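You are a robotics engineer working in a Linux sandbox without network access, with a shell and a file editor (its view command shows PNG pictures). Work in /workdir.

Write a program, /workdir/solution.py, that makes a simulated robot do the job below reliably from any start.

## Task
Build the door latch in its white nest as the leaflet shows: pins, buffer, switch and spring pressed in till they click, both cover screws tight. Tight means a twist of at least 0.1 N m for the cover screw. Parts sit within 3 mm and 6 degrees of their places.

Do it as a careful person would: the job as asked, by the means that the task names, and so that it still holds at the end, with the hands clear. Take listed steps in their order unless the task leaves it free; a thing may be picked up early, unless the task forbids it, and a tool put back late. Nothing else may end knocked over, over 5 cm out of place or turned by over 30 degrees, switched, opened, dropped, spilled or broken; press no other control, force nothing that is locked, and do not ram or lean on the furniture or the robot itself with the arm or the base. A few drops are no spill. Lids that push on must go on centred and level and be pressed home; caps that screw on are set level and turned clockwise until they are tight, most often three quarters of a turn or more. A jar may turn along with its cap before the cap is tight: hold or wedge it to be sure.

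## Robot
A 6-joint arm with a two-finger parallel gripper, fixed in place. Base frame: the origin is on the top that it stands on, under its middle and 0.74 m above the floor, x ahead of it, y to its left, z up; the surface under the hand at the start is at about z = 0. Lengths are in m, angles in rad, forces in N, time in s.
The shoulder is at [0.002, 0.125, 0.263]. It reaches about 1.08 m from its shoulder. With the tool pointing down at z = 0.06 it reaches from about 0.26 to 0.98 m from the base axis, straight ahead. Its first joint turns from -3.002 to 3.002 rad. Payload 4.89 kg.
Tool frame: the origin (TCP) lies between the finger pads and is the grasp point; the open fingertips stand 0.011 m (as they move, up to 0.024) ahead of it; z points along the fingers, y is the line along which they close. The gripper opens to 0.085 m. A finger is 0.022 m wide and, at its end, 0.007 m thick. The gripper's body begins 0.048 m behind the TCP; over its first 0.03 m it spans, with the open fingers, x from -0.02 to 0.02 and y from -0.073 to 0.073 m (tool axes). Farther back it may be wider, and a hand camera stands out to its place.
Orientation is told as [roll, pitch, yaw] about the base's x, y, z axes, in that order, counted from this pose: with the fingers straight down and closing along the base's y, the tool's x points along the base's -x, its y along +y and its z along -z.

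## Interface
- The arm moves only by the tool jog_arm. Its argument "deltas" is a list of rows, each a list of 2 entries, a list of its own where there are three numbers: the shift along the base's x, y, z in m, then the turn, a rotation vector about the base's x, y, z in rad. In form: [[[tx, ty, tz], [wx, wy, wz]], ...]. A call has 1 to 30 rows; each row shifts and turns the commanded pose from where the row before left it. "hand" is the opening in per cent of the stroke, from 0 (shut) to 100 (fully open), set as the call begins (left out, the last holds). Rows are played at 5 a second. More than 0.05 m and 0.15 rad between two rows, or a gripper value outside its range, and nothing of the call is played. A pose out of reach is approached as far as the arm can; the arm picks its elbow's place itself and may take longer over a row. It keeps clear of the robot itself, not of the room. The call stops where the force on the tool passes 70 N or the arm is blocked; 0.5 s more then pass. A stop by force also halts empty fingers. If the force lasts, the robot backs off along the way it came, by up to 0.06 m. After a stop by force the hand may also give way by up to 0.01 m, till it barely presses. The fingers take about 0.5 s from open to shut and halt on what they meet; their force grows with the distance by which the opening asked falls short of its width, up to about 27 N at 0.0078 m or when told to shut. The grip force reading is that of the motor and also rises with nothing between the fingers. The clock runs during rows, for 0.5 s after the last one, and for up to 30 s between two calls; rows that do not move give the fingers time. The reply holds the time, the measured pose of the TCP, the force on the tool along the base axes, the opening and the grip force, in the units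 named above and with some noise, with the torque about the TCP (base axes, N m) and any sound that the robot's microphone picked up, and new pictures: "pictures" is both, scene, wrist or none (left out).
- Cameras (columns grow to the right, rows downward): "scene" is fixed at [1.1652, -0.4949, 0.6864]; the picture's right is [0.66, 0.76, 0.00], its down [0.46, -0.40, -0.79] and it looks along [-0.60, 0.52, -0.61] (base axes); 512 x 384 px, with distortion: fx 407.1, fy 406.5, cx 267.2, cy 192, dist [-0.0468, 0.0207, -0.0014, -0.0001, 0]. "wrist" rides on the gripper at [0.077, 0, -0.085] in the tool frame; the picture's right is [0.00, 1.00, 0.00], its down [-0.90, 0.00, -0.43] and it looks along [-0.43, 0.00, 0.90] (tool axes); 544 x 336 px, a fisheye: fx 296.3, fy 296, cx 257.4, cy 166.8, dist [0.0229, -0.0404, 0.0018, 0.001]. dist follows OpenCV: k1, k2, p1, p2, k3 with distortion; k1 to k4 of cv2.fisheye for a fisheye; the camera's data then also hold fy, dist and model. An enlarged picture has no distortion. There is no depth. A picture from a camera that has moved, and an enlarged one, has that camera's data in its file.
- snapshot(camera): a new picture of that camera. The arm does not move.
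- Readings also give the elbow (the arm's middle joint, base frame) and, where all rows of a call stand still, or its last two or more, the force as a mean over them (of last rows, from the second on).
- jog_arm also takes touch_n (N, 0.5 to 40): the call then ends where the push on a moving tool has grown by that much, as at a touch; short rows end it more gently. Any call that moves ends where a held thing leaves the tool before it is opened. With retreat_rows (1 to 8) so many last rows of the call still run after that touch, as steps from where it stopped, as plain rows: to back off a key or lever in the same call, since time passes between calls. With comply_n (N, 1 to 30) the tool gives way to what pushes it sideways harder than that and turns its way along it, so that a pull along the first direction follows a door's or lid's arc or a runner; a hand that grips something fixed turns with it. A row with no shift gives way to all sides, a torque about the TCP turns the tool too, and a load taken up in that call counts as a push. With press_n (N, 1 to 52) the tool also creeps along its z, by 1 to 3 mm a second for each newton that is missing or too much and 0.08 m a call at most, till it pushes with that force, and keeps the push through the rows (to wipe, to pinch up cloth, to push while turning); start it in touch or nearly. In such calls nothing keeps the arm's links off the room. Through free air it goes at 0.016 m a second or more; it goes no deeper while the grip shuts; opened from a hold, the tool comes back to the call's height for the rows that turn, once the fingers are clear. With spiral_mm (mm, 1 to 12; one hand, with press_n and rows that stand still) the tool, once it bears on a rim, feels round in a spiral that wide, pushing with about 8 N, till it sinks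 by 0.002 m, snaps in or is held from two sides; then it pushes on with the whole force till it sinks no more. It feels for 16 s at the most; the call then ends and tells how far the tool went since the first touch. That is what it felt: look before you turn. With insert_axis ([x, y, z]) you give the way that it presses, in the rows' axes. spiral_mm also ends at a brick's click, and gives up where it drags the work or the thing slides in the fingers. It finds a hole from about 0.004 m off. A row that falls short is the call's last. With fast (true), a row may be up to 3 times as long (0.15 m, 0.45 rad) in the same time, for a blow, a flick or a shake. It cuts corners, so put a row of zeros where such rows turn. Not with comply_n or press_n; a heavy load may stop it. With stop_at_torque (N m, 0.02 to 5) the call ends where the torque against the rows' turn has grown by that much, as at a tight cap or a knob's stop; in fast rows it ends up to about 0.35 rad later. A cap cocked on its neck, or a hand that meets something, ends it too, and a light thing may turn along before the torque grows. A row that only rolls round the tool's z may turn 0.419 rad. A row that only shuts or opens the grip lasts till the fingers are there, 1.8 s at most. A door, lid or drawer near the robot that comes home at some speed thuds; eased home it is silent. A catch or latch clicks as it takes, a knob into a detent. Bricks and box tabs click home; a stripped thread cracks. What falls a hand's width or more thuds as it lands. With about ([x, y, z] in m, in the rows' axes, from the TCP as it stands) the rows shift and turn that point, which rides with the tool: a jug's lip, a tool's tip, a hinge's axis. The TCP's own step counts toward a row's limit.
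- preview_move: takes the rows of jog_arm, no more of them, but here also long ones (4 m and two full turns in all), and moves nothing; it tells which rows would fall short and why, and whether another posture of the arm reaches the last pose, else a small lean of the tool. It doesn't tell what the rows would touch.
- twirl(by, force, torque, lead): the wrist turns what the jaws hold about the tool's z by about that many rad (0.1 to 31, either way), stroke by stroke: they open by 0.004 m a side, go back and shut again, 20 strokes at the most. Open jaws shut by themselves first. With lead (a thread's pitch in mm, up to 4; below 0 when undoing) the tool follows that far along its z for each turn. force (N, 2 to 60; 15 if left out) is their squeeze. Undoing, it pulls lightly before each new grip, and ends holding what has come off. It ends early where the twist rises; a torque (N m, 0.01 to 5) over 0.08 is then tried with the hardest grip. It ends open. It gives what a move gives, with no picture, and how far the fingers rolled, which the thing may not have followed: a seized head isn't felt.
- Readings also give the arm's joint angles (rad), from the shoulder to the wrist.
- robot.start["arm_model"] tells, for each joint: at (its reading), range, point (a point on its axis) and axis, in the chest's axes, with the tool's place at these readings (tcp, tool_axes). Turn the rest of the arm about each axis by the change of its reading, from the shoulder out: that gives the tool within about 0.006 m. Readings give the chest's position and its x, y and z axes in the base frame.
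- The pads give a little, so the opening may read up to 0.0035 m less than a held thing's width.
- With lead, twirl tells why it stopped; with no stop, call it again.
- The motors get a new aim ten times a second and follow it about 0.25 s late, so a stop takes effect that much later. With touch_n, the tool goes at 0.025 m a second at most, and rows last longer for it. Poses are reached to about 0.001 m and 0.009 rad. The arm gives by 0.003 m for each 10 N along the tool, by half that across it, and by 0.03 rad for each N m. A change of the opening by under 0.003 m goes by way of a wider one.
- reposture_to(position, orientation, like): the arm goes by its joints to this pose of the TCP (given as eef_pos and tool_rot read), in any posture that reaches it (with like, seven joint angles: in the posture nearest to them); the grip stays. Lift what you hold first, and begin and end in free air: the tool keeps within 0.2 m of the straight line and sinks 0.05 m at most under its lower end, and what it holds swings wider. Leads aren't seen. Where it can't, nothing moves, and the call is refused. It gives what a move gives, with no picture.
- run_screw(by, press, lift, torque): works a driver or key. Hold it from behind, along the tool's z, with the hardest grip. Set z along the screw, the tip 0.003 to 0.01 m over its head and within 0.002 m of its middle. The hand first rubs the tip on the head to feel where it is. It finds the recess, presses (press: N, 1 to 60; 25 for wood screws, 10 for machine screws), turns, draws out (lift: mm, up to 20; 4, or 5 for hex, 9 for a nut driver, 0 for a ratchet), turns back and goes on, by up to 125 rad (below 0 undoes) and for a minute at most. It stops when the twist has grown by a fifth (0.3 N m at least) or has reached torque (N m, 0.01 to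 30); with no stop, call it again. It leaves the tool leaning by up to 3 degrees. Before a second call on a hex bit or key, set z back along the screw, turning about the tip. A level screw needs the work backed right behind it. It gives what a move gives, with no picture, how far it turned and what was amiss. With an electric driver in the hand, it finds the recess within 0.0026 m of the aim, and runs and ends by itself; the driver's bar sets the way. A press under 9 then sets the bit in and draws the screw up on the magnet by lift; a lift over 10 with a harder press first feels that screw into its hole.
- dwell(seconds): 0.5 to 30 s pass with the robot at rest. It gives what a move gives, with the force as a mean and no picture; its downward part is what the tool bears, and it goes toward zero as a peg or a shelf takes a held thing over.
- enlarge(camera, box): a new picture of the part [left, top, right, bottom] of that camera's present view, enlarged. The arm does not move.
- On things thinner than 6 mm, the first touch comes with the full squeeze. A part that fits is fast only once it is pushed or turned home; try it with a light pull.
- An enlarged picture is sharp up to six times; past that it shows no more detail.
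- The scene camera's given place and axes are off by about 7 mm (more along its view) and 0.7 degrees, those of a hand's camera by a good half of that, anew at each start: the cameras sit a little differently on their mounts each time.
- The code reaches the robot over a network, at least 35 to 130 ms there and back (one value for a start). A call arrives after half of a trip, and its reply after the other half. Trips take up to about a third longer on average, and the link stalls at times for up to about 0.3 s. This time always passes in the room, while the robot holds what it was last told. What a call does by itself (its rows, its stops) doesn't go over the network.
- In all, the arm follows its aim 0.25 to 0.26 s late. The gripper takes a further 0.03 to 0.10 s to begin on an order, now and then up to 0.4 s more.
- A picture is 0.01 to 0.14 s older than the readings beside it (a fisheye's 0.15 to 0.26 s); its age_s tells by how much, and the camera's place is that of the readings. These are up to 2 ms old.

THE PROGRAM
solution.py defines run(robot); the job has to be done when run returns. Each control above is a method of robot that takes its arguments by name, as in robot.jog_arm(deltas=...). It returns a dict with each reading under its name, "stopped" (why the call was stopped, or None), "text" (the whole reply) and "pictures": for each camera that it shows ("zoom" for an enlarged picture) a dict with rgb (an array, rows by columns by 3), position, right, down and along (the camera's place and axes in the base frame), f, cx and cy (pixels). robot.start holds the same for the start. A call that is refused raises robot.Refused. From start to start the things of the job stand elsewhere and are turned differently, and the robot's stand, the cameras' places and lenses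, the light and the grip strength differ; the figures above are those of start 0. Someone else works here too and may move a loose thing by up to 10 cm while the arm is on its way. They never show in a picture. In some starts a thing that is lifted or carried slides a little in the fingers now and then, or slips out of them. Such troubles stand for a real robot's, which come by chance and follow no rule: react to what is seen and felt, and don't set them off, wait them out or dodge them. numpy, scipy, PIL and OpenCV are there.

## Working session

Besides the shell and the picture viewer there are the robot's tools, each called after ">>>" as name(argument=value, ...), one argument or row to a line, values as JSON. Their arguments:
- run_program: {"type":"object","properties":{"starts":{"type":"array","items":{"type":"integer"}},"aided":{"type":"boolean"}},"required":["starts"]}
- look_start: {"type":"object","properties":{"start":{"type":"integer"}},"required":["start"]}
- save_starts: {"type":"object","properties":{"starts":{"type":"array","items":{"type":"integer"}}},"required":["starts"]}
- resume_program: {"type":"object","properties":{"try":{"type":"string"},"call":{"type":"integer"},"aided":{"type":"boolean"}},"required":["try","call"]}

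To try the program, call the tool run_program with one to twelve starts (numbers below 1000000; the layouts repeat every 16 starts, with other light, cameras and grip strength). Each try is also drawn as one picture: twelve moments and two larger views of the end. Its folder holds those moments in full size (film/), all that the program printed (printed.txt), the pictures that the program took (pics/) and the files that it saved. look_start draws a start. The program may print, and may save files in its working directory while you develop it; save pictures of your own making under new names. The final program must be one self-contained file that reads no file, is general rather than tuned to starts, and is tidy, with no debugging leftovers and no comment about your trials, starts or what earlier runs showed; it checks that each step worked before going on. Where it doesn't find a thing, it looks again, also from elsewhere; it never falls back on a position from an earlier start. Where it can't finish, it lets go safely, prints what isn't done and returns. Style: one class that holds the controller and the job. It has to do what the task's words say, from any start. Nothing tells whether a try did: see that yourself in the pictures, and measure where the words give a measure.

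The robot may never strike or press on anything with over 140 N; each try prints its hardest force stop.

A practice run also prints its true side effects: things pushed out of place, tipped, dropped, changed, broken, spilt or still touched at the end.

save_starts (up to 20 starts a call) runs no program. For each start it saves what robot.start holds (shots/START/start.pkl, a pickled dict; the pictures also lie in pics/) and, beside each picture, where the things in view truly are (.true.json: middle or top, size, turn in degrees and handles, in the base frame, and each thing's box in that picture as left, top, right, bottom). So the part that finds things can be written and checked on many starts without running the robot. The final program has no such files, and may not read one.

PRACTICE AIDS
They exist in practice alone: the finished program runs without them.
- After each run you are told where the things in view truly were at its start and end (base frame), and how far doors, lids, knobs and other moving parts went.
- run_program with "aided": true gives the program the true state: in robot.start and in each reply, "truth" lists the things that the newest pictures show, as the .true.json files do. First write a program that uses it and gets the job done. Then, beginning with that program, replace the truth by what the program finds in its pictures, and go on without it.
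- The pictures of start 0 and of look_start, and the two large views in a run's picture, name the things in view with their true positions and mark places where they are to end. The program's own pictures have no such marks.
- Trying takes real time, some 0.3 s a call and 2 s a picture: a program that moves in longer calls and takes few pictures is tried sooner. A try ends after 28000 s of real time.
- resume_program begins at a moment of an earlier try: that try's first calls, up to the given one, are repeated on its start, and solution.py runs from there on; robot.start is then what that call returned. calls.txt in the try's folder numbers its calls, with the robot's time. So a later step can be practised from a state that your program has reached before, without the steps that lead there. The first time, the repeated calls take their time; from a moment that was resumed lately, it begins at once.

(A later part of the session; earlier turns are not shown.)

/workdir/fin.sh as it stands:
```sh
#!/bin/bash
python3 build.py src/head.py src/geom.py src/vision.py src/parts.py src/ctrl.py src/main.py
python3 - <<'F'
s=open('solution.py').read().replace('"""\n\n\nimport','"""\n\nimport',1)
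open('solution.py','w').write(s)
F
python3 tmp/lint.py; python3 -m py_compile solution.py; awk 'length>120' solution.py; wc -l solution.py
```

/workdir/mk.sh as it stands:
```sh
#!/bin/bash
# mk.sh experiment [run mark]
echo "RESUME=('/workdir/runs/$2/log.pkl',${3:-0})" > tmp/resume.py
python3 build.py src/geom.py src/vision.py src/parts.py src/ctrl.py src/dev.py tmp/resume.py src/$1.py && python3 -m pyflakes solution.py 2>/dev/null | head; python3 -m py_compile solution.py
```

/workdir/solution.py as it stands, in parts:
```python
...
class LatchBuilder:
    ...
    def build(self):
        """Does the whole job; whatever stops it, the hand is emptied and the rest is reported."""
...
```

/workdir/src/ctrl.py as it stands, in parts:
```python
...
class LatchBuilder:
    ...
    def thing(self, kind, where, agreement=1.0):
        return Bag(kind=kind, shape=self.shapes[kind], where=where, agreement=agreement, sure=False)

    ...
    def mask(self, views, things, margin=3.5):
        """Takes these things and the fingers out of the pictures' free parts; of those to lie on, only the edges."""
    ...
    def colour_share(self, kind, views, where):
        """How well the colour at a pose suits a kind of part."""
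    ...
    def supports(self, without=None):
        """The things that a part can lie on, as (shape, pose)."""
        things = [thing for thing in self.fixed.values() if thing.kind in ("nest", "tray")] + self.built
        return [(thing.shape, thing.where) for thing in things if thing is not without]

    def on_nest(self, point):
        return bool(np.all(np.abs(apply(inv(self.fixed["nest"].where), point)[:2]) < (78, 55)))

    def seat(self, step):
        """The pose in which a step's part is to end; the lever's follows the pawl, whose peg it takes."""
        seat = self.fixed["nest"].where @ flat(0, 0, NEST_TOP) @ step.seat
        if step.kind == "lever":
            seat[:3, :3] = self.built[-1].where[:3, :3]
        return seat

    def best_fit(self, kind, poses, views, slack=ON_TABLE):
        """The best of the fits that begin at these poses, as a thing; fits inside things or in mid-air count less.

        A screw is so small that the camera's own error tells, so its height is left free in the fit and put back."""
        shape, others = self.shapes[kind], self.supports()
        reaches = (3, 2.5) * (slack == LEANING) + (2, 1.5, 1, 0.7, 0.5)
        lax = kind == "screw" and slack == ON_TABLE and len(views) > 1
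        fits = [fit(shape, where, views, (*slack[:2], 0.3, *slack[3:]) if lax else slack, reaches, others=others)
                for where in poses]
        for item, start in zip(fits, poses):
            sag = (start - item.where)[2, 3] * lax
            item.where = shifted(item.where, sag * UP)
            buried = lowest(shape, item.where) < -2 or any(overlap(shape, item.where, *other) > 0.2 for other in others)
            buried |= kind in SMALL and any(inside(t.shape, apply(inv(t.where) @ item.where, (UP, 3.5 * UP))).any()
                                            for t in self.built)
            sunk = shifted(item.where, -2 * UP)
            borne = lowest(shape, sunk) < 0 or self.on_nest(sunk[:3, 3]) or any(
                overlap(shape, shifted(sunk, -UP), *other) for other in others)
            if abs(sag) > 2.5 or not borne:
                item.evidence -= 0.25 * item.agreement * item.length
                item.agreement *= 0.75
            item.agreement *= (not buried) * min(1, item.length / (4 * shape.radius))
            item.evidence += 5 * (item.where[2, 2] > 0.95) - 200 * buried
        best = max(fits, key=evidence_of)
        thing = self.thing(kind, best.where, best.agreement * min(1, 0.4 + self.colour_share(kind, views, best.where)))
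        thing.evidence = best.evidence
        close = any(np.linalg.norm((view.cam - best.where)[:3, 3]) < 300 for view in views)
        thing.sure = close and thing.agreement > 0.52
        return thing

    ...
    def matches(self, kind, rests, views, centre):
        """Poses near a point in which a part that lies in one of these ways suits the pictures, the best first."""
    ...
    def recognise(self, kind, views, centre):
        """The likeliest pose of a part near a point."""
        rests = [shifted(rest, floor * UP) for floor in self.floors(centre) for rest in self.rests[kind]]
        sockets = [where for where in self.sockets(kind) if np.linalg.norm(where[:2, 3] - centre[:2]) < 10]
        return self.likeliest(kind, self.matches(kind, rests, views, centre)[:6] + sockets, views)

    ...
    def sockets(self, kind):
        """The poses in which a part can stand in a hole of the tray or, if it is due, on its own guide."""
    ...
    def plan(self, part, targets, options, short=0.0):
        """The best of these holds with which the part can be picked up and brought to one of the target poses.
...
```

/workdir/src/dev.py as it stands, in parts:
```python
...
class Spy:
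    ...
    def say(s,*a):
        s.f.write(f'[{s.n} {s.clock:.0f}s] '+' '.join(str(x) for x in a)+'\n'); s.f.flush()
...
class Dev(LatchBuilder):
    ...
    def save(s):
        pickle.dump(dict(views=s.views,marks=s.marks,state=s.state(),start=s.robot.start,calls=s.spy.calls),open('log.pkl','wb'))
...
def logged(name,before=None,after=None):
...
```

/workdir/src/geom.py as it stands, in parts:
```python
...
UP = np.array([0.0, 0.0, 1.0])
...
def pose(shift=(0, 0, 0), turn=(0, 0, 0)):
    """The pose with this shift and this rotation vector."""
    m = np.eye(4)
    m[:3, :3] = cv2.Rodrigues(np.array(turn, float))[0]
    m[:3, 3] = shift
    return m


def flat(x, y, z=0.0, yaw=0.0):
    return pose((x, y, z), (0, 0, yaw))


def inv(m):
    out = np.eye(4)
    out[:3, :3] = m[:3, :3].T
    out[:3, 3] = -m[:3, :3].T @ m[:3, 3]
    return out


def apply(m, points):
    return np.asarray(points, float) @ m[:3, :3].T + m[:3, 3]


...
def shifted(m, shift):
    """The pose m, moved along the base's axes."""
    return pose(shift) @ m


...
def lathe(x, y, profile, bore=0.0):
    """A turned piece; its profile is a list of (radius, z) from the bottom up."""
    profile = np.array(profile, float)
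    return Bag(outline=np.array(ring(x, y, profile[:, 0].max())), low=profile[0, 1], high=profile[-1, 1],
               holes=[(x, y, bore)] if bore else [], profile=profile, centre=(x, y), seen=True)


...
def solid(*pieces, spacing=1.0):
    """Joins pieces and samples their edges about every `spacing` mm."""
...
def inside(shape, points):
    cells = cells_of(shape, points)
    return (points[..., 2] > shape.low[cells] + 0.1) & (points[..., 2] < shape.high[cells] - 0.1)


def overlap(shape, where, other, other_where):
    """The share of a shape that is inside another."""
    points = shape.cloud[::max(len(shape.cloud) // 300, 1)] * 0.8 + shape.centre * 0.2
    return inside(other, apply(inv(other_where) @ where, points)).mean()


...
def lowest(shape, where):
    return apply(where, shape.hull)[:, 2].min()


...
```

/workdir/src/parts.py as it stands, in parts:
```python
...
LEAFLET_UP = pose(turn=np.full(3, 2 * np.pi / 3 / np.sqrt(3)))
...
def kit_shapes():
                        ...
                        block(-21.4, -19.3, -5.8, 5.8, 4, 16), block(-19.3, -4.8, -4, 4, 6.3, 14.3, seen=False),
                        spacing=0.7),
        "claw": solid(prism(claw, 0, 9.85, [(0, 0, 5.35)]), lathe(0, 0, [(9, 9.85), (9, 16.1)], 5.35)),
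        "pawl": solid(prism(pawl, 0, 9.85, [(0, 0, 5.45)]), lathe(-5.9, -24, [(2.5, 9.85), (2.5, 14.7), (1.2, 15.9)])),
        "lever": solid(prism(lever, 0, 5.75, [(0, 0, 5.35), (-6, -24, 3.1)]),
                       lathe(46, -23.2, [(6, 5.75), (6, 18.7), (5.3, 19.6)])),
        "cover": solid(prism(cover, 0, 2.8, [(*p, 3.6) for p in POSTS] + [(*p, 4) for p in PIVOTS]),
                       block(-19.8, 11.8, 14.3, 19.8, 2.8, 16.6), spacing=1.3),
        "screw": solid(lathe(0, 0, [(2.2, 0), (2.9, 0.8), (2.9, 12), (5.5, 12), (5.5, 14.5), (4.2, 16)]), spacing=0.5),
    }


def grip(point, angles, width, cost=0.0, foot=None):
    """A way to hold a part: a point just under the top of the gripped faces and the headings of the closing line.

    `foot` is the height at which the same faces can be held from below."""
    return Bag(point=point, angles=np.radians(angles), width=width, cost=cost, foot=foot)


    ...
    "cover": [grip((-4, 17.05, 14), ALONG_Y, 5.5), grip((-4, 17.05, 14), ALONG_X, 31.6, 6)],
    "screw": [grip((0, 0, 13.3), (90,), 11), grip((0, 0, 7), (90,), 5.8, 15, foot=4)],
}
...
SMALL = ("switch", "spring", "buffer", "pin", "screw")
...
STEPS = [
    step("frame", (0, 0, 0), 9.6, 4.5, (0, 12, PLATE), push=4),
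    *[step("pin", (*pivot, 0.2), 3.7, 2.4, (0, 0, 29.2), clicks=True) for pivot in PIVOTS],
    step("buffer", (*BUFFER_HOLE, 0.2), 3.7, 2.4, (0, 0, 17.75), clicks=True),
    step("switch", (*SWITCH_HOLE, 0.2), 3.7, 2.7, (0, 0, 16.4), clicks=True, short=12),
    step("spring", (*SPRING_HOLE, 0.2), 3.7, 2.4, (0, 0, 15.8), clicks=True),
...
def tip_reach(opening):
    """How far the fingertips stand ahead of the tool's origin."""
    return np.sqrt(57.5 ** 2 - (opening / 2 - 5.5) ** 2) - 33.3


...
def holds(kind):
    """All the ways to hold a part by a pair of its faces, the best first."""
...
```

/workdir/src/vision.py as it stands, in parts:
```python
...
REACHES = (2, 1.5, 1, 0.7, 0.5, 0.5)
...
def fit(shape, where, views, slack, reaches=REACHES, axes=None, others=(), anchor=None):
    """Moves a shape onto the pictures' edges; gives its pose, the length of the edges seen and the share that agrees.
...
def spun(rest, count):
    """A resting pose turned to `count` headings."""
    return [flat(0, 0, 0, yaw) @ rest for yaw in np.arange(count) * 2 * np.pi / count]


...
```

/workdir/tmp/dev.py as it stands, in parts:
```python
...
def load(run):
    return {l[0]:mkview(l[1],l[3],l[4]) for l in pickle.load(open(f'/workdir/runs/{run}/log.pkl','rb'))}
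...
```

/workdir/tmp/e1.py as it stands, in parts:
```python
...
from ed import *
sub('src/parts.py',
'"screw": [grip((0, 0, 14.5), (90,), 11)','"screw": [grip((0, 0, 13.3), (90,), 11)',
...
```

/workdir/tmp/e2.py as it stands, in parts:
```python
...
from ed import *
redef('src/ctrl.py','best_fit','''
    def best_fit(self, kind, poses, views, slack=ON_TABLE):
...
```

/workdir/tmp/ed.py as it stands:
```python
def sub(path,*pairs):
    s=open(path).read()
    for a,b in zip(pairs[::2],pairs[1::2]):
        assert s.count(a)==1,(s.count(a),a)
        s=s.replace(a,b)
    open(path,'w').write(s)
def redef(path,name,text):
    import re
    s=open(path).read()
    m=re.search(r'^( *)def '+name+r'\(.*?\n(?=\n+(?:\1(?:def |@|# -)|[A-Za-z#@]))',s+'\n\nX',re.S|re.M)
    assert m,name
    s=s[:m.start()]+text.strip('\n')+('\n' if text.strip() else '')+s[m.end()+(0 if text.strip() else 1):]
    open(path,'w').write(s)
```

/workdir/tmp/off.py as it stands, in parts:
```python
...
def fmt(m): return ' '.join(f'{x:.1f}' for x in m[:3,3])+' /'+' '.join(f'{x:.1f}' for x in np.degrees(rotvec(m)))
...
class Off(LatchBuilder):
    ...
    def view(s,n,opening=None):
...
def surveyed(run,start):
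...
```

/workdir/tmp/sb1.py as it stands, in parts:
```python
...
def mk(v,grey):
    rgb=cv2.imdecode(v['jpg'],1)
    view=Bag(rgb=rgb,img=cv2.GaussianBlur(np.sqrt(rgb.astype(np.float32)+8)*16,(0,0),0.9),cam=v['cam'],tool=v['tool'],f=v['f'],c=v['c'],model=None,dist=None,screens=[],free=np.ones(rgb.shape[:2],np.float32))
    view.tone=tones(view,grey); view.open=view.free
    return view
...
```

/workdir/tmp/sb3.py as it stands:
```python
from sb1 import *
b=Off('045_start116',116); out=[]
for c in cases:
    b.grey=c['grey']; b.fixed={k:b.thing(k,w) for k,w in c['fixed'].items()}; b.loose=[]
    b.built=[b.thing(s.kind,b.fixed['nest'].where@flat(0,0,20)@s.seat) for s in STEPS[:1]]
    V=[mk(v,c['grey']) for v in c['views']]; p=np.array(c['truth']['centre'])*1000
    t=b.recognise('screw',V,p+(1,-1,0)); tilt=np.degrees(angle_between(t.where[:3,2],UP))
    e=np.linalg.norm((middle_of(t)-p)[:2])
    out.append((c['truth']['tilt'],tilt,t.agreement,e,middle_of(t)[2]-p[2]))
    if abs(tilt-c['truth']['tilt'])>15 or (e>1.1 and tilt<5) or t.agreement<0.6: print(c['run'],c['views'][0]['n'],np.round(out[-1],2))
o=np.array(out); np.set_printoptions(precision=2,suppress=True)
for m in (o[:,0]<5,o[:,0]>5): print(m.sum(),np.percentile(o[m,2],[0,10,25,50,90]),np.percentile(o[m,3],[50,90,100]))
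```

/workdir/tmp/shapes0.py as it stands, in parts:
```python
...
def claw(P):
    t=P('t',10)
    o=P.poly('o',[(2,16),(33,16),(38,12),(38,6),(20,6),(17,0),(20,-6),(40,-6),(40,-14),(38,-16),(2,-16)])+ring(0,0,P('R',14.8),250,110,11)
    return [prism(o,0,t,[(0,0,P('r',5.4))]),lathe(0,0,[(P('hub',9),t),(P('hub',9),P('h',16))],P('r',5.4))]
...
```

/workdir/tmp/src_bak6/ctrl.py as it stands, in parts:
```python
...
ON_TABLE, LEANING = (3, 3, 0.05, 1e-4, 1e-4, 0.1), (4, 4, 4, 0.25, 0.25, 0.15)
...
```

```bash
cd /workdir/tmp; export OMP_NUM_THREADS=1 OPENBLAS_NUM_THREADS=1; cat > sb4.py <<'E'
from sb1 import *
import ctrl
b=Off('045_start116',116)
C=[]
for c in cases:
    if c['truth']['tilt']<5: C.append(([mk(v,c['grey']) for v in c['views']],np.array(c['truth']['centre'])*1000,c['truth']['foot_top_z'][0]*1000))
for start,ns,p in ((116,(416,418),(742,106,8)),(116,(445,447),(742,106,8)),(120,(359,362),(383,-499,8)),(120,(391,393),(298,-229,8))):
    o=surveyed(f'045_start{start}',start); C.append(([o.view(n,15) for n in ns],np.array(p,float),0))
np.set_printoptions(precision=2,suppress=True)
def shape(rt,zt,zc,zb,rh,rs): return solid(lathe(0,0,[(2.2,0),(rs,0.8),(rs,zb),(rh,zb),(rh,zc),(rt,zt)]),spacing=0.5)
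for P in ((4.2,16,14.5,12,5.5,2.9),(4.4,16,13.8,12,5.45,2.9)):
  sh=b.shapes['screw']=shape(*P)
  for dm in (0,-1):
    S=[b.matches('screw',[flat(0,0,z+dm)],V,p+(1,-1,0)) for V,p,z in C]
    for sig,dzs in ((0.3,(0,)),(1,(0,)),(1,(-1.2,)),(1,(0,-1,-2))):
        R=[]
        for (V,p,z),starts in zip(C,S):
            f=max((fit(sh,flat(*s[:2,3],z+dz),V,(3,3,sig,1e-4,1e-4,.1),(2,1.5,1,.7,.5)) for s in starts for dz in dzs),key=evidence_of)
            R.append((f.agreement,np.linalg.norm(f.where[:2,3]-p[:2]),f.where[2,3]-z))
        R=np.array(R); print(P[0],dm,sig,dzs,np.percentile(R[:-4,0],[0,10,25,50]),np.percentile(R[:-4,1],[50,90,100]),R[-4:,0],R[-4:,2])
E
python3 sb4.py
```

```text
4.2 0 0.3 (0,) [0.55 0.59 0.65 0.79] [0.38 1.12 1.37] [0.58 0.56 0.54 0.51] [-0.03 -0.03  0.06 -0.01]
4.2 0 1 (0,) [0.55 0.59 0.67 0.79] [0.38 1.12 1.36] [0.58 0.56 0.54 0.51] [-0.02 -0.03  0.11  0.1 ]
4.2 0 1 (-1.2,) [0.49 0.58 0.68 0.78] [0.37 1.11 1.27] [0.57 0.56 0.53 0.51] [-0.64 -0.46 -0.93 -0.74]
4.2 0 1 (0, -1, -2) [0.55 0.62 0.71 0.8 ] [0.38 0.99 1.27] [0.58 0.56 0.54 0.52] [-0.02 -0.03  0.11 -0.61]
4.2 -1 0.3 (0,) [0.57 0.68 0.77 0.81] [0.26 0.71 1.35] [0.7  0.8  0.64 0.76] [-0.08 -0.95 -0.44 -1.01]
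4.2 -1 1 (0,) [0.58 0.68 0.76 0.81] [0.27 0.72 1.32] [0.69 0.79 0.65 0.78] [-0.15 -1.32 -0.93 -1.59]
4.2 -1 1 (-1.2,) [0.57 0.73 0.77 0.81] [0.27 0.67 1.14] [0.76 0.81 0.66 0.72] [-2.29 -2.11 -1.63 -2.09]
4.2 -1 1 (0, -1, -2) [0.6  0.73 0.78 0.83] [0.28 0.68 1.03] [0.78 0.82 0.66 0.78] [-2.62 -2.31 -1.52 -1.59]
4.4 0 0.3 (0,) [0.63 0.71 0.79 0.85] [0.26 0.7  1.39] [0.73 0.86 0.65 0.61] [-0.31 -1.14  0.47 -0.19]
4.4 0 1 (0,) [0.63 0.71 0.81 0.86] [0.25 0.67 1.35] [0.73 0.86 0.66 0.65] [-0.48 -1.55  0.74 -0.7 ]
4.4 0 1 (-1.2,) [0.66 0.75 0.83 0.87] [0.24 0.61 1.27] [0.76 0.88 0.71 0.86] [-1.41 -1.74 -1.07 -1.74]
4.4 0 1 (0, -1, -2) [0.68 0.78 0.84 0.87] [0.24 0.63 1.26] [0.8  0.88 0.7  0.85] [-2.32 -1.8  -0.91 -1.72]
4.4 -1 0.3 (0,) [0.66 0.8  0.84 0.86] [0.23 0.48 0.87] [0.74 0.86 0.79 0.84] [-0.94 -1.42 -1.19 -1.44]
4.4 -1 1 (0,) [0.64 0.8  0.84 0.86] [0.21 0.49 0.89] [0.75 0.88 0.82 0.84] [-1.33 -1.7  -1.47 -1.79]
4.4 -1 1 (-1.2,) [0.66 0.82 0.84 0.87] [0.22 0.5  0.89] [0.85 0.88 0.83 0.85] [-2.08 -1.75 -1.53 -1.84]
4.4 -1 1 (0, -1, -2) [0.66 0.82 0.85 0.88] [0.21 0.49 0.89] [0.86 0.88 0.82 0.86] [-2.07 -1.8  -1.55 -1.86]
```

```bash
cd /workdir; export OMP_NUM_THREADS=1 OPENBLAS_NUM_THREADS=1; cat > tmp/e3.py <<'E'
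import sys; sys.path.insert(0,'tmp')
from ed import *
sub('src/parts.py','(2.9, 12), (5.5, 12), (5.5, 14.5), (4.2, 16)]), spacing=0.5),','(2.9, 12), (5.5, 12), (5.5, 13.8), (4.4, 16)]), spacing=0.5),',
'grip((0, 0, 13.3), (90,), 11)','grip((0, 0, 13.1), (90,), 11)')
sub('src/ctrl.py','''        fits = [fit(shape, where, views, (*slack[:2], 0.3, *slack[3:]) if lax else slack, reaches, others=others)
                for where in poses]
''','''        slack = (*slack[:2], 1, *slack[3:]) if lax else slack
        fits = [fit(shape, shifted(where, -1.2 * lax * UP), views, slack, reaches, others=others) for where in poses]
''','abs(sag) > 2.5','abs(sag) > 3')
E
python3 tmp/e3.py; cd tmp; python3 sb3.py; python3 o1.py; cat > sb5.py <<'E'
from sb1 import *
def shape(rt,zt,zc,zb,rh,rs): return solid(lathe(0,0,[(2.2,0),(rs,0.8),(rs,zb),(rh,zb),(rh,zc),(rt,zt)]),spacing=0.5)
A,B=shape(4.2,16,14.5,12,5.5,2.9),shape(4.4,16,13.8,12,5.5,2.9); fin=kit_shapes()['finger']; R=[]
for f in sorted(glob.glob('/workdir/runs/03[89]*/log.pkl')+glob.glob('/workdir/runs/040*/log.pkl')):
    L=pickle.load(open(f,'rb'))
    for v in L['views']:
        if v['held'] and v['held'][0]=='screw':
            V=mk(v,L['state']['grey']); finger=flat(0,v['width']/2,tip_reach(v['width']))@LEAFLET_UP
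            V.screens=[(fin,V.tool@s@finger) for s in spun(np.eye(4),2)]
            F=[fit(s,V.tool@v['held'][1],[V],(0.17,.5,1.5,.015,.04,.015),REACHES[1:],V.tool@pose(turn=(0,np.pi/2,0))) for s in (A,B)]
            R.append((F[0].agreement,F[1].agreement,*((inv(V.tool)@F[0].where-v['held'][1])[:3,3]),*((inv(V.tool)@F[1].where-v['held'][1])[:3,3])))
np.set_printoptions(precision=2,suppress=True); print(len(R)); print(np.percentile(R,[10,50,90],axis=0))
E
python3 sb5.py
```

```text
039_start48 301 [ 0.    0.    0.64  1.24 -0.  ]
040_start64 643 [ 1.120e+02  9.235e+01  7.600e-01  9.000e-02 -2.100e+00]
040_start68 877 [76.   76.99  0.57  0.68  0.46]
040_start74 799 [0.0e+00 1.8e+02 5.4e-01 1.3e-01 1.2e+01]
041_start85 791 [ 0.    0.    0.65  1.31 -0.  ]
72 [0.54 0.69 0.8  0.85 0.91] [0.26 0.71 1.31]
45 [0.57 0.65 0.71 0.76 0.9 ] [0.42 0.69 0.91]
116 (416, 418) rec 742.2 105.7 0.0 /-0.0 -0.0 0.7 0.84 | recon 742.2 105.7 0.0 /-0.0 -0.0 0.7 0.84 tilt 0.0 | up 742.2 105.6 0.0 /0.0 0.0 -1.7 0.78
116 (429, 431) rec 742.2 105.7 0.0 /-0.0 -0.0 0.3 0.86 | recon 742.2 105.7 0.0 /-0.0 -0.0 0.3 0.86 tilt 0.0 | up 742.2 105.7 0.0 /-0.0 -0.0 0.3 0.85
120 (359, 362) rec 383.3 -499.2 0.0 /-0.0 -0.0 0.2 0.77 | recon 383.3 -499.2 0.0 /-0.0 -0.0 0.2 0.77 tilt 0.0 | up 383.4 -499.2 0.0 /-0.0 -0.0 -0.4 0.81
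116 (445, 447) rec 742.0 105.6 0.0 /0.0 0.0 -1.0 0.87 | recon 742.0 105.6 0.0 /0.0 0.0 -1.0 0.87 tilt 0.0 | up 742.0 105.6 0.0 /-0.0 0.0 0.6 0.86
120 (391, 393) rec 298.5 -229.1 0.0 /-0.0 0.0 -0.2 0.85 | recon 298.5 -229.1 0.0 /-0.0 0.0 -0.2 0.85 tilt 0.0 | up 298.6 -229.1 0.0 /-0.0 0.0 -0.1 0.82
41
[[ 0.63  0.67 -0.45 -0.42 -0.01 -0.46 -0.42 -0.01]
 [ 0.83  0.88 -0.13 -0.04  0.03 -0.08 -0.03  0.02]
 [ 0.89  0.94  0.25  0.32  0.16  0.34  0.32  0.16]]
```

```bash
cd /workdir/tmp; export OMP_NUM_THREADS=1 OPENBLAS_NUM_THREADS=1; cat > sb6.py <<'E'
from sb1 import *
def tests():
    b=Off('045_start116',116)
    for c in cases:
        if c['truth']['foot_top_z'][0]<0.0015 or c['truth']['tilt']>5: continue
        b.grey=c['grey']; b.fixed={k:b.thing(k,w) for k,w in c['fixed'].items()}; b.loose=[]
        yield b,[mk(v,c['grey']) for v in c['views']],np.array(c['truth']['centre'])*1000
    b=surveyed('045_start122',122)
    for ns in ((355,357),(371,373),(383,385),(399,401),(413,415),(426,428),(513,515),(567,569)): yield b,[b.view(n,15) for n in ns],np.array((369.,713,10))
for b,V,p in tests():
    b.mask(V,[]); t=b.recognise('screw',V,p+(1,-1,0))
    S=[w for w in b.sockets('screw') if np.linalg.norm(w[:2,3]-p[:2])<10]
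    s=b.best_fit('screw',S,V); raw=fit(b.shapes['screw'],shifted(S[0],-1.2*UP),V,(3,3,1,1e-4,1e-4,.1),others=b.supports())
    print(fmt(t.where),round(t.agreement,2),round(t.evidence,1),'| socket',fmt(S[0])[:18],'->',fmt(s.where)[:18],round(s.agreement,2),round(s.evidence,1),'raw',fmt(raw.where)[:18],round(raw.agreement,2))
E
mkdir -p ../shots/122; ls ../shots/122
```

```text
(no output)
```

>>> save_starts(
  starts=[122],
)

```text
shots/122: start.pkl, pics/000_scene.true.json, pics/000_wrist.true.json
```

```bash
cd /workdir/tmp; export OMP_NUM_THREADS=1 OPENBLAS_NUM_THREADS=1; python3 sb6.py
```

```text
Traceback (most recent call last):
  File "/workdir/tmp/sb6.py", line 11, in <module>
    b.mask(V,[]); t=b.recognise('screw',V,p+(1,-1,0))
                    ~~~~~~~~~~~^^^^^^^^^^^^^^^^^^^^^^
  File "/workdir/src/ctrl.py", line 521, in recognise
    return self.likeliest(kind, self.matches(kind, rests, views, centre)[:6] + sockets, views)
                                ~~~~~~~~~~~~^^^^^^^^^^^^^^^^^^^^^^^^^^^^
  File "/workdir/src/ctrl.py", line 513, in matches
    found = match(shape, spun(rest, count), views, centre, shape.radius * 0.8, step)
  File "/workdir/src/vision.py", line 248, in match
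    fields = [edge_field(view, grid) for view in views]
              ~~~~~~~~~~^^^^^^^^^^^^
  File "/workdir/src/vision.py", line 234, in edge_field
    free = in_picture(view, uv) * sample(view.free, uv)
                                  ~~~~~~^^^^^^^^^^^^^^^
  File "/workdir/src/vision.py", line 55, in sample
    return cv2.remap(image, uv[..., 0], uv[..., 1], cv2.INTER_LINEAR, borderMode=cv2.BORDER_REPLICATE)
           ~~~~~~~~~^^^^^^^^^^^^^^^^^^^^^^^^^^^^^^^^^^^^^^^^^^^^^^^^^^^^^^^^^^^^^^^^^^^^^^^^^^^^^^^^^^
cv2.error: OpenCV(4.12.0) :-1: error: (-5:Bad argument) in function 'remap'
> Overload resolution failed:
>  - src is not a numpy array, neither a scalar
>  - Expected Ptr<cv::UMat> for argument 'src'
```

```bash
cd /workdir/tmp; export OMP_NUM_THREADS=1 OPENBLAS_NUM_THREADS=1; sed -i 's/b.mask(V,\[\]); //' sb6.py; python3 sb6.py
```

```text
366.2 713.4 3.2 /0.1 5.6 -1.2 0.79 22.0 | socket 368.8 712.9 2.0 /0 -> 368.8 713.2 2.0 /0 0.44 8.3 raw 368.9 713.2 -0.1 / 0.57
368.1 714.1 30.0 /-0.7 180.0 -0.0 0.54 10.9 | socket 368.8 712.9 2.0 /0 -> 368.7 713.1 2.0 /- 0.5 10.7 raw 368.7 713.1 0.0 /- 0.64
369.1 713.2 2.0 /-0.0 0.0 43.4 0.81 20.7 | socket 368.8 712.9 2.0 /0 -> 369.1 713.2 2.0 /- 0.81 20.7 raw 369.2 713.2 1.1 /- 0.95
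368.5 713.2 2.0 /-0.0 0.0 45.3 0.62 15.0 | socket 368.9 713.1 2.0 /- -> 368.5 713.2 2.0 /- 0.62 15.0 raw 368.4 713.2 -0.3 / 0.8
368.8 713.2 2.0 /-0.0 0.0 44.4 0.8 20.1 | socket 368.9 713.1 2.0 /- -> 368.8 713.2 2.0 /- 0.8 20.1 raw 368.8 713.3 1.0 /- 0.93
369.7 713.6 0.0 /-0.0 0.0 1.0 0.72 18.0 | socket 368.9 713.1 2.0 /- -> 369.1 713.2 2.0 /0 0.69 16.3 raw 369.1 713.2 1.3 /0 0.83
369.2 713.5 2.0 /-0.0 0.0 44.4 0.8 20.5 | socket 368.9 713.1 2.0 /- -> 369.2 713.5 2.0 /- 0.8 20.5 raw 369.2 713.6 0.8 /- 0.93
369.2 713.3 2.0 /-0.0 0.0 44.3 0.78 20.0 | socket 368.9 713.1 2.0 /- -> 369.2 713.3 2.0 /- 0.78 20.0 raw 369.2 713.3 0.9 /- 0.94
367.5 713.6 1.5 /4.0 4.0 48.5 0.59 12.2 | socket 368.9 713.1 2.0 /- -> 368.5 713.2 2.0 /0 0.45 8.4 raw 368.5 713.3 0.4 /0 0.58
367.6 712.6 0.7 /-2.8 -0.0 -1.3 0.82 21.2 | socket 368.9 713.1 2.0 /- -> 368.6 713.3 2.0 /0 0.58 13.0 raw 368.6 713.3 0.1 /0 0.71
368.0 713.8 0.6 /-2.7 3.0 1.5 0.77 19.8 | socket 368.9 713.1 2.0 /- -> 368.9 713.7 2.0 /- 0.21 7.7 raw 368.9 713.7 -0.4 / 0.7
```

```bash
cd /workdir; export OMP_NUM_THREADS=1 OPENBLAS_NUM_THREADS=1; cat > tmp/e4.py <<'E'
import sys; sys.path.insert(0,'tmp')
from ed import *
redef('src/ctrl.py','best_fit','''
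    def weigh(self, kind, item):
        """Marks a fit down where it is inside other things or in mid-air, and up where it is upright."""
        shape, others = self.shapes[kind], self.supports()
        buried = lowest(shape, item.where) < -2 or any(overlap(shape, item.where, *other) > 0.2 for other in others)
        buried |= kind in SMALL and any(inside(t.shape, apply(inv(t.where) @ item.where, (UP, 3.5 * UP))).any()
                                        for t in self.built)
        sunk = shifted(item.where, -3 * UP)
        if not (lowest(shape, sunk) < -1 or self.on_nest(sunk[:3, 3])
                or any(overlap(shape, sunk, *other) for other in others)):
            item.evidence -= 0.25 * item.agreement * item.length
            item.agreement *= 0.75
        item.agreement *= (not buried) * min(1, item.length / (4 * shape.radius))
        item.evidence += 5 * (item.where[2, 2] > 0.95) - 200 * buried

    def fit_screw(self, where, views, slack, reaches):
        """Fits a screw, which is so small that the camera's own error tells: it seems to lie lower than it does.

        So its height is left free and then put back; over a hole of the tray it is set into that hole."""
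        lax = slack == ON_TABLE and len(views) > 1
        others = [(shape, shifted(place, -2 * lax * UP)) for shape, place in self.supports()]
        item = fit(self.shapes["screw"], shifted(where, -1.2 * lax * UP), views,
                   (*slack[:2], 1, *slack[3:]) if lax else slack, reaches, others=others)
        sag = (where - item.where)[2, 3]
        if lax and abs(sag) < 3.5:
            item.where = shifted(item.where, sag * UP)
        head = apply(item.where, (0, 0, 14))
        for hole in self.sockets("screw"):
            off = head - apply(hole, (0, 0, 14))
            if item.where[2, 2] > 0.95 and np.all(np.abs(off) < (2.5, 2.5, 3.5)) and not self.on_nest(head):
                item.where, item.evidence = shifted(hole, off * (1, 1, 0)), item.evidence + 5
        return item

    def best_fit(self, kind, poses, views, slack=ON_TABLE):
        """The best of the fits that begin at these poses, as a thing."""
        reaches = (3, 2.5) * (slack == LEANING) + (2, 1.5, 1, 0.7, 0.5)
        fits = [self.fit_screw(where, views, slack, reaches) if kind == "screw"
                else fit(self.shapes[kind], where, views, slack, reaches, others=self.supports()) for where in poses]
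        for item in fits:
            self.weigh(kind, item)
        best = max(fits, key=evidence_of)
        thing = self.thing(kind, best.where, best.agreement * min(1, 0.4 + self.colour_share(kind, views, best.where)))
        thing.evidence = best.evidence
        close = any(np.linalg.norm((view.cam - best.where)[:3, 3]) < 300 for view in views)
        thing.sure = close and thing.agreement > 0.52
        return thing
''')
E
python3 tmp/e4.py; cd tmp; python3 sb6.py | cut -c1-90;  python3 sb3.py
```

```text
368.4 713.3 2.0 /0.0 -0.0 45.0 0.85 29.1 | socket 368.8 712.9 2.0 /0 -> 368.4 713.3 2.0 /0
368.7 714.9 2.0 /0.0 -0.0 45.0 0.75 22.5 | socket 368.8 712.9 2.0 /0 -> 368.5 713.2 2.0 /0
369.2 713.2 2.0 /0.0 -0.0 45.0 0.94 33.2 | socket 368.8 712.9 2.0 /0 -> 369.2 713.2 2.0 /0
368.4 713.4 2.0 /-0.0 -0.0 45.0 0.83 28.4 | socket 368.9 713.1 2.0 /- -> 368.4 713.4 2.0 /
368.8 713.2 2.0 /-0.0 -0.0 45.0 0.97 35.0 | socket 368.9 713.1 2.0 /- -> 368.8 713.2 2.0 /
369.1 713.3 2.0 /-0.0 -0.0 45.0 0.85 29.4 | socket 368.9 713.1 2.0 /- -> 369.1 713.3 2.0 /
369.2 713.5 2.0 /-0.0 -0.0 45.0 0.96 34.6 | socket 368.9 713.1 2.0 /- -> 369.2 713.5 2.0 /
369.2 713.2 2.0 /-0.0 -0.0 45.0 0.97 34.8 | socket 368.9 713.1 2.0 /- -> 369.2 713.2 2.0 /
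367.0 713.4 2.0 /-0.0 -0.0 45.0 0.79 24.9 | socket 368.9 713.1 2.0 /- -> 368.6 713.1 2.0 /
367.6 713.3 2.0 /-0.0 -0.0 45.0 0.82 26.2 | socket 368.9 713.1 2.0 /- -> 368.6 713.2 2.0 /
368.9 713.6 2.0 /-0.0 -0.0 45.0 0.75 24.6 | socket 368.9 713.1 2.0 /- -> 368.9 713.6 2.0 /
039_start48 301 [ 0.    0.    0.64  1.24 -0.  ]
040_start64 643 [ 1.120e+02  9.221e+01  7.600e-01  1.100e-01 -2.190e+00]
040_start68 877 [76.   76.99  0.57  0.68  0.46]
041_start85 791 [ 0.    0.    0.65  1.31 -0.  ]
72 [0.64 0.7  0.81 0.85 0.91] [0.27 0.71 1.31]
45 [0.57 0.65 0.71 0.76 0.9 ] [0.42 0.69 0.91]
```

```bash
cd /workdir; export OMP_NUM_THREADS=1 OPENBLAS_NUM_THREADS=1; python3 - <<'E'
import sys; sys.path.insert(0,'tmp')
from ed import *
sub('src/ctrl.py','shifted(hole, off * (1, 1, 0)), item.evidence + 5','shifted(hole, np.clip(off, -1, 1) * (1, 1, 0)), item.evidence + 5')
E
cd tmp; cat > o2.py <<'E'
from off import *
import time
b=surveyed('045_start122',122); b.loose=[]
for s in STEPS[:10]: b.built.append(b.thing(s.kind,b.seat(s)))
for k in (10,11):
  step=STEPS[k]; seats=[b.seat(step)@s for s in spun(np.eye(4),24)]; options=[h for h in holds('screw') if h.tool[2,2]<0]
  socks=b.sockets('screw')
  for name,w in [('hole',min(socks,key=lambda w:np.linalg.norm(w[:2,3]-(369,713)))),('bush',socks[-1]),('stand',flat(441,619,0)),('lying',shifted(b.rests['screw'][1],(441,619,0))),('lying2',shifted(b.rests['screw'][2],(441,619,0)))]:
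    t=time.time(); p=b.plan(b.thing('screw',w),seats,options)
    print(k,name,w[2,3].round(1),p and (round(p.cost,1),fmt(p.hold.tool),p.opening,'tips z',apply(p.pick,(0,0,tip_reach(11)))[2].round(2)),round(time.time()-t,1))
  b.built.append(b.thing('screw',b.seat(step)))
E
python3 o2.py
```

```text
10 hole 2.0 (np.float64(4.5), '0.0 0.0 36.8 /0.0 180.0 0.0', 20, 'tips z', np.float64(14.6)) 2.4
10 bush 14.0 (np.float64(4.5), '0.0 0.0 36.1 /0.0 180.0 0.0', 20, 'tips z', np.float64(25.9)) 1.8
10 stand 0.0 (np.float64(0.9), '0.0 0.0 32.3 /0.0 180.0 0.0', 20, 'tips z', np.float64(8.1)) 0.4
10 lying 2.7 (np.float64(14.4), '-18.4 0.0 29.0 /0.0 150.0 0.0', 20, 'tips z', np.float64(10.64)) 2.1
10 lying2 16.0 None 0.1
11 hole 2.0 (np.float64(4.5), '0.0 0.0 36.8 /0.0 180.0 0.0', 20, 'tips z', np.float64(14.6)) 2.3
11 bush 14.0 (np.float64(4.5), '0.0 0.0 36.1 /0.0 180.0 0.0', 20, 'tips z', np.float64(25.9)) 1.8
11 stand 0.0 (np.float64(0.9), '0.0 0.0 32.3 /0.0 180.0 0.0', 20, 'tips z', np.float64(8.1)) 0.4
11 lying 2.7 (np.float64(14.9), '-18.8 0.0 29.6 /0.0 150.0 0.0', 20, 'tips z', np.float64(11.12)) 2.2
11 lying2 16.0 None 0.1
```

```bash
cd /workdir; export OMP_NUM_THREADS=1 OPENBLAS_NUM_THREADS=1; cat > src/x_claw.py <<'E'
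logged('claw_askew'); logged('mend'); logged('secure',after=lambda s,r,b:[s.clicks])
def run(robot):
    d=Dev(robot)
    drill=int(np.sum(robot.start['pictures']['scene']['rgb'][::50,::50]))%5<2
    if drill:
        print('DRILL'); claw=STEPS[6]; keep=claw.seat,claw.play
        claw.seat,claw.play=claw.seat@flat(0,0,0,np.radians(-6)),0.2
        install=Dev.install
        def once(s,step):
            install(s,step)
            if step is claw: claw.seat,claw.play=keep
        Dev.install=once
    try:
        d.build()
    except Exception:
        d.say(traceback.format_exc()); print(traceback.format_exc()[-600:])
    try:
        r=d.robot.snapshot(camera='scene'); d.say('END',f'real {time.time()-d.t0:.0f} cpu {time.process_time():.0f}')
    finally:
        d.save()
E
./fin.sh; cp solution.py tmp/final_v3_untested.py; ./mk.sh x_claw
```

```text
undefined set()
unused {'THREAD'}
no attr set() unused methods set() unused attrs set()
['                print(f"Stopped: {trouble}. Not done: {\', \'.join(name for name, _ in jobs)}.")', '        print("The latch is built and both screws are tight.")']
2167 solution.py
```

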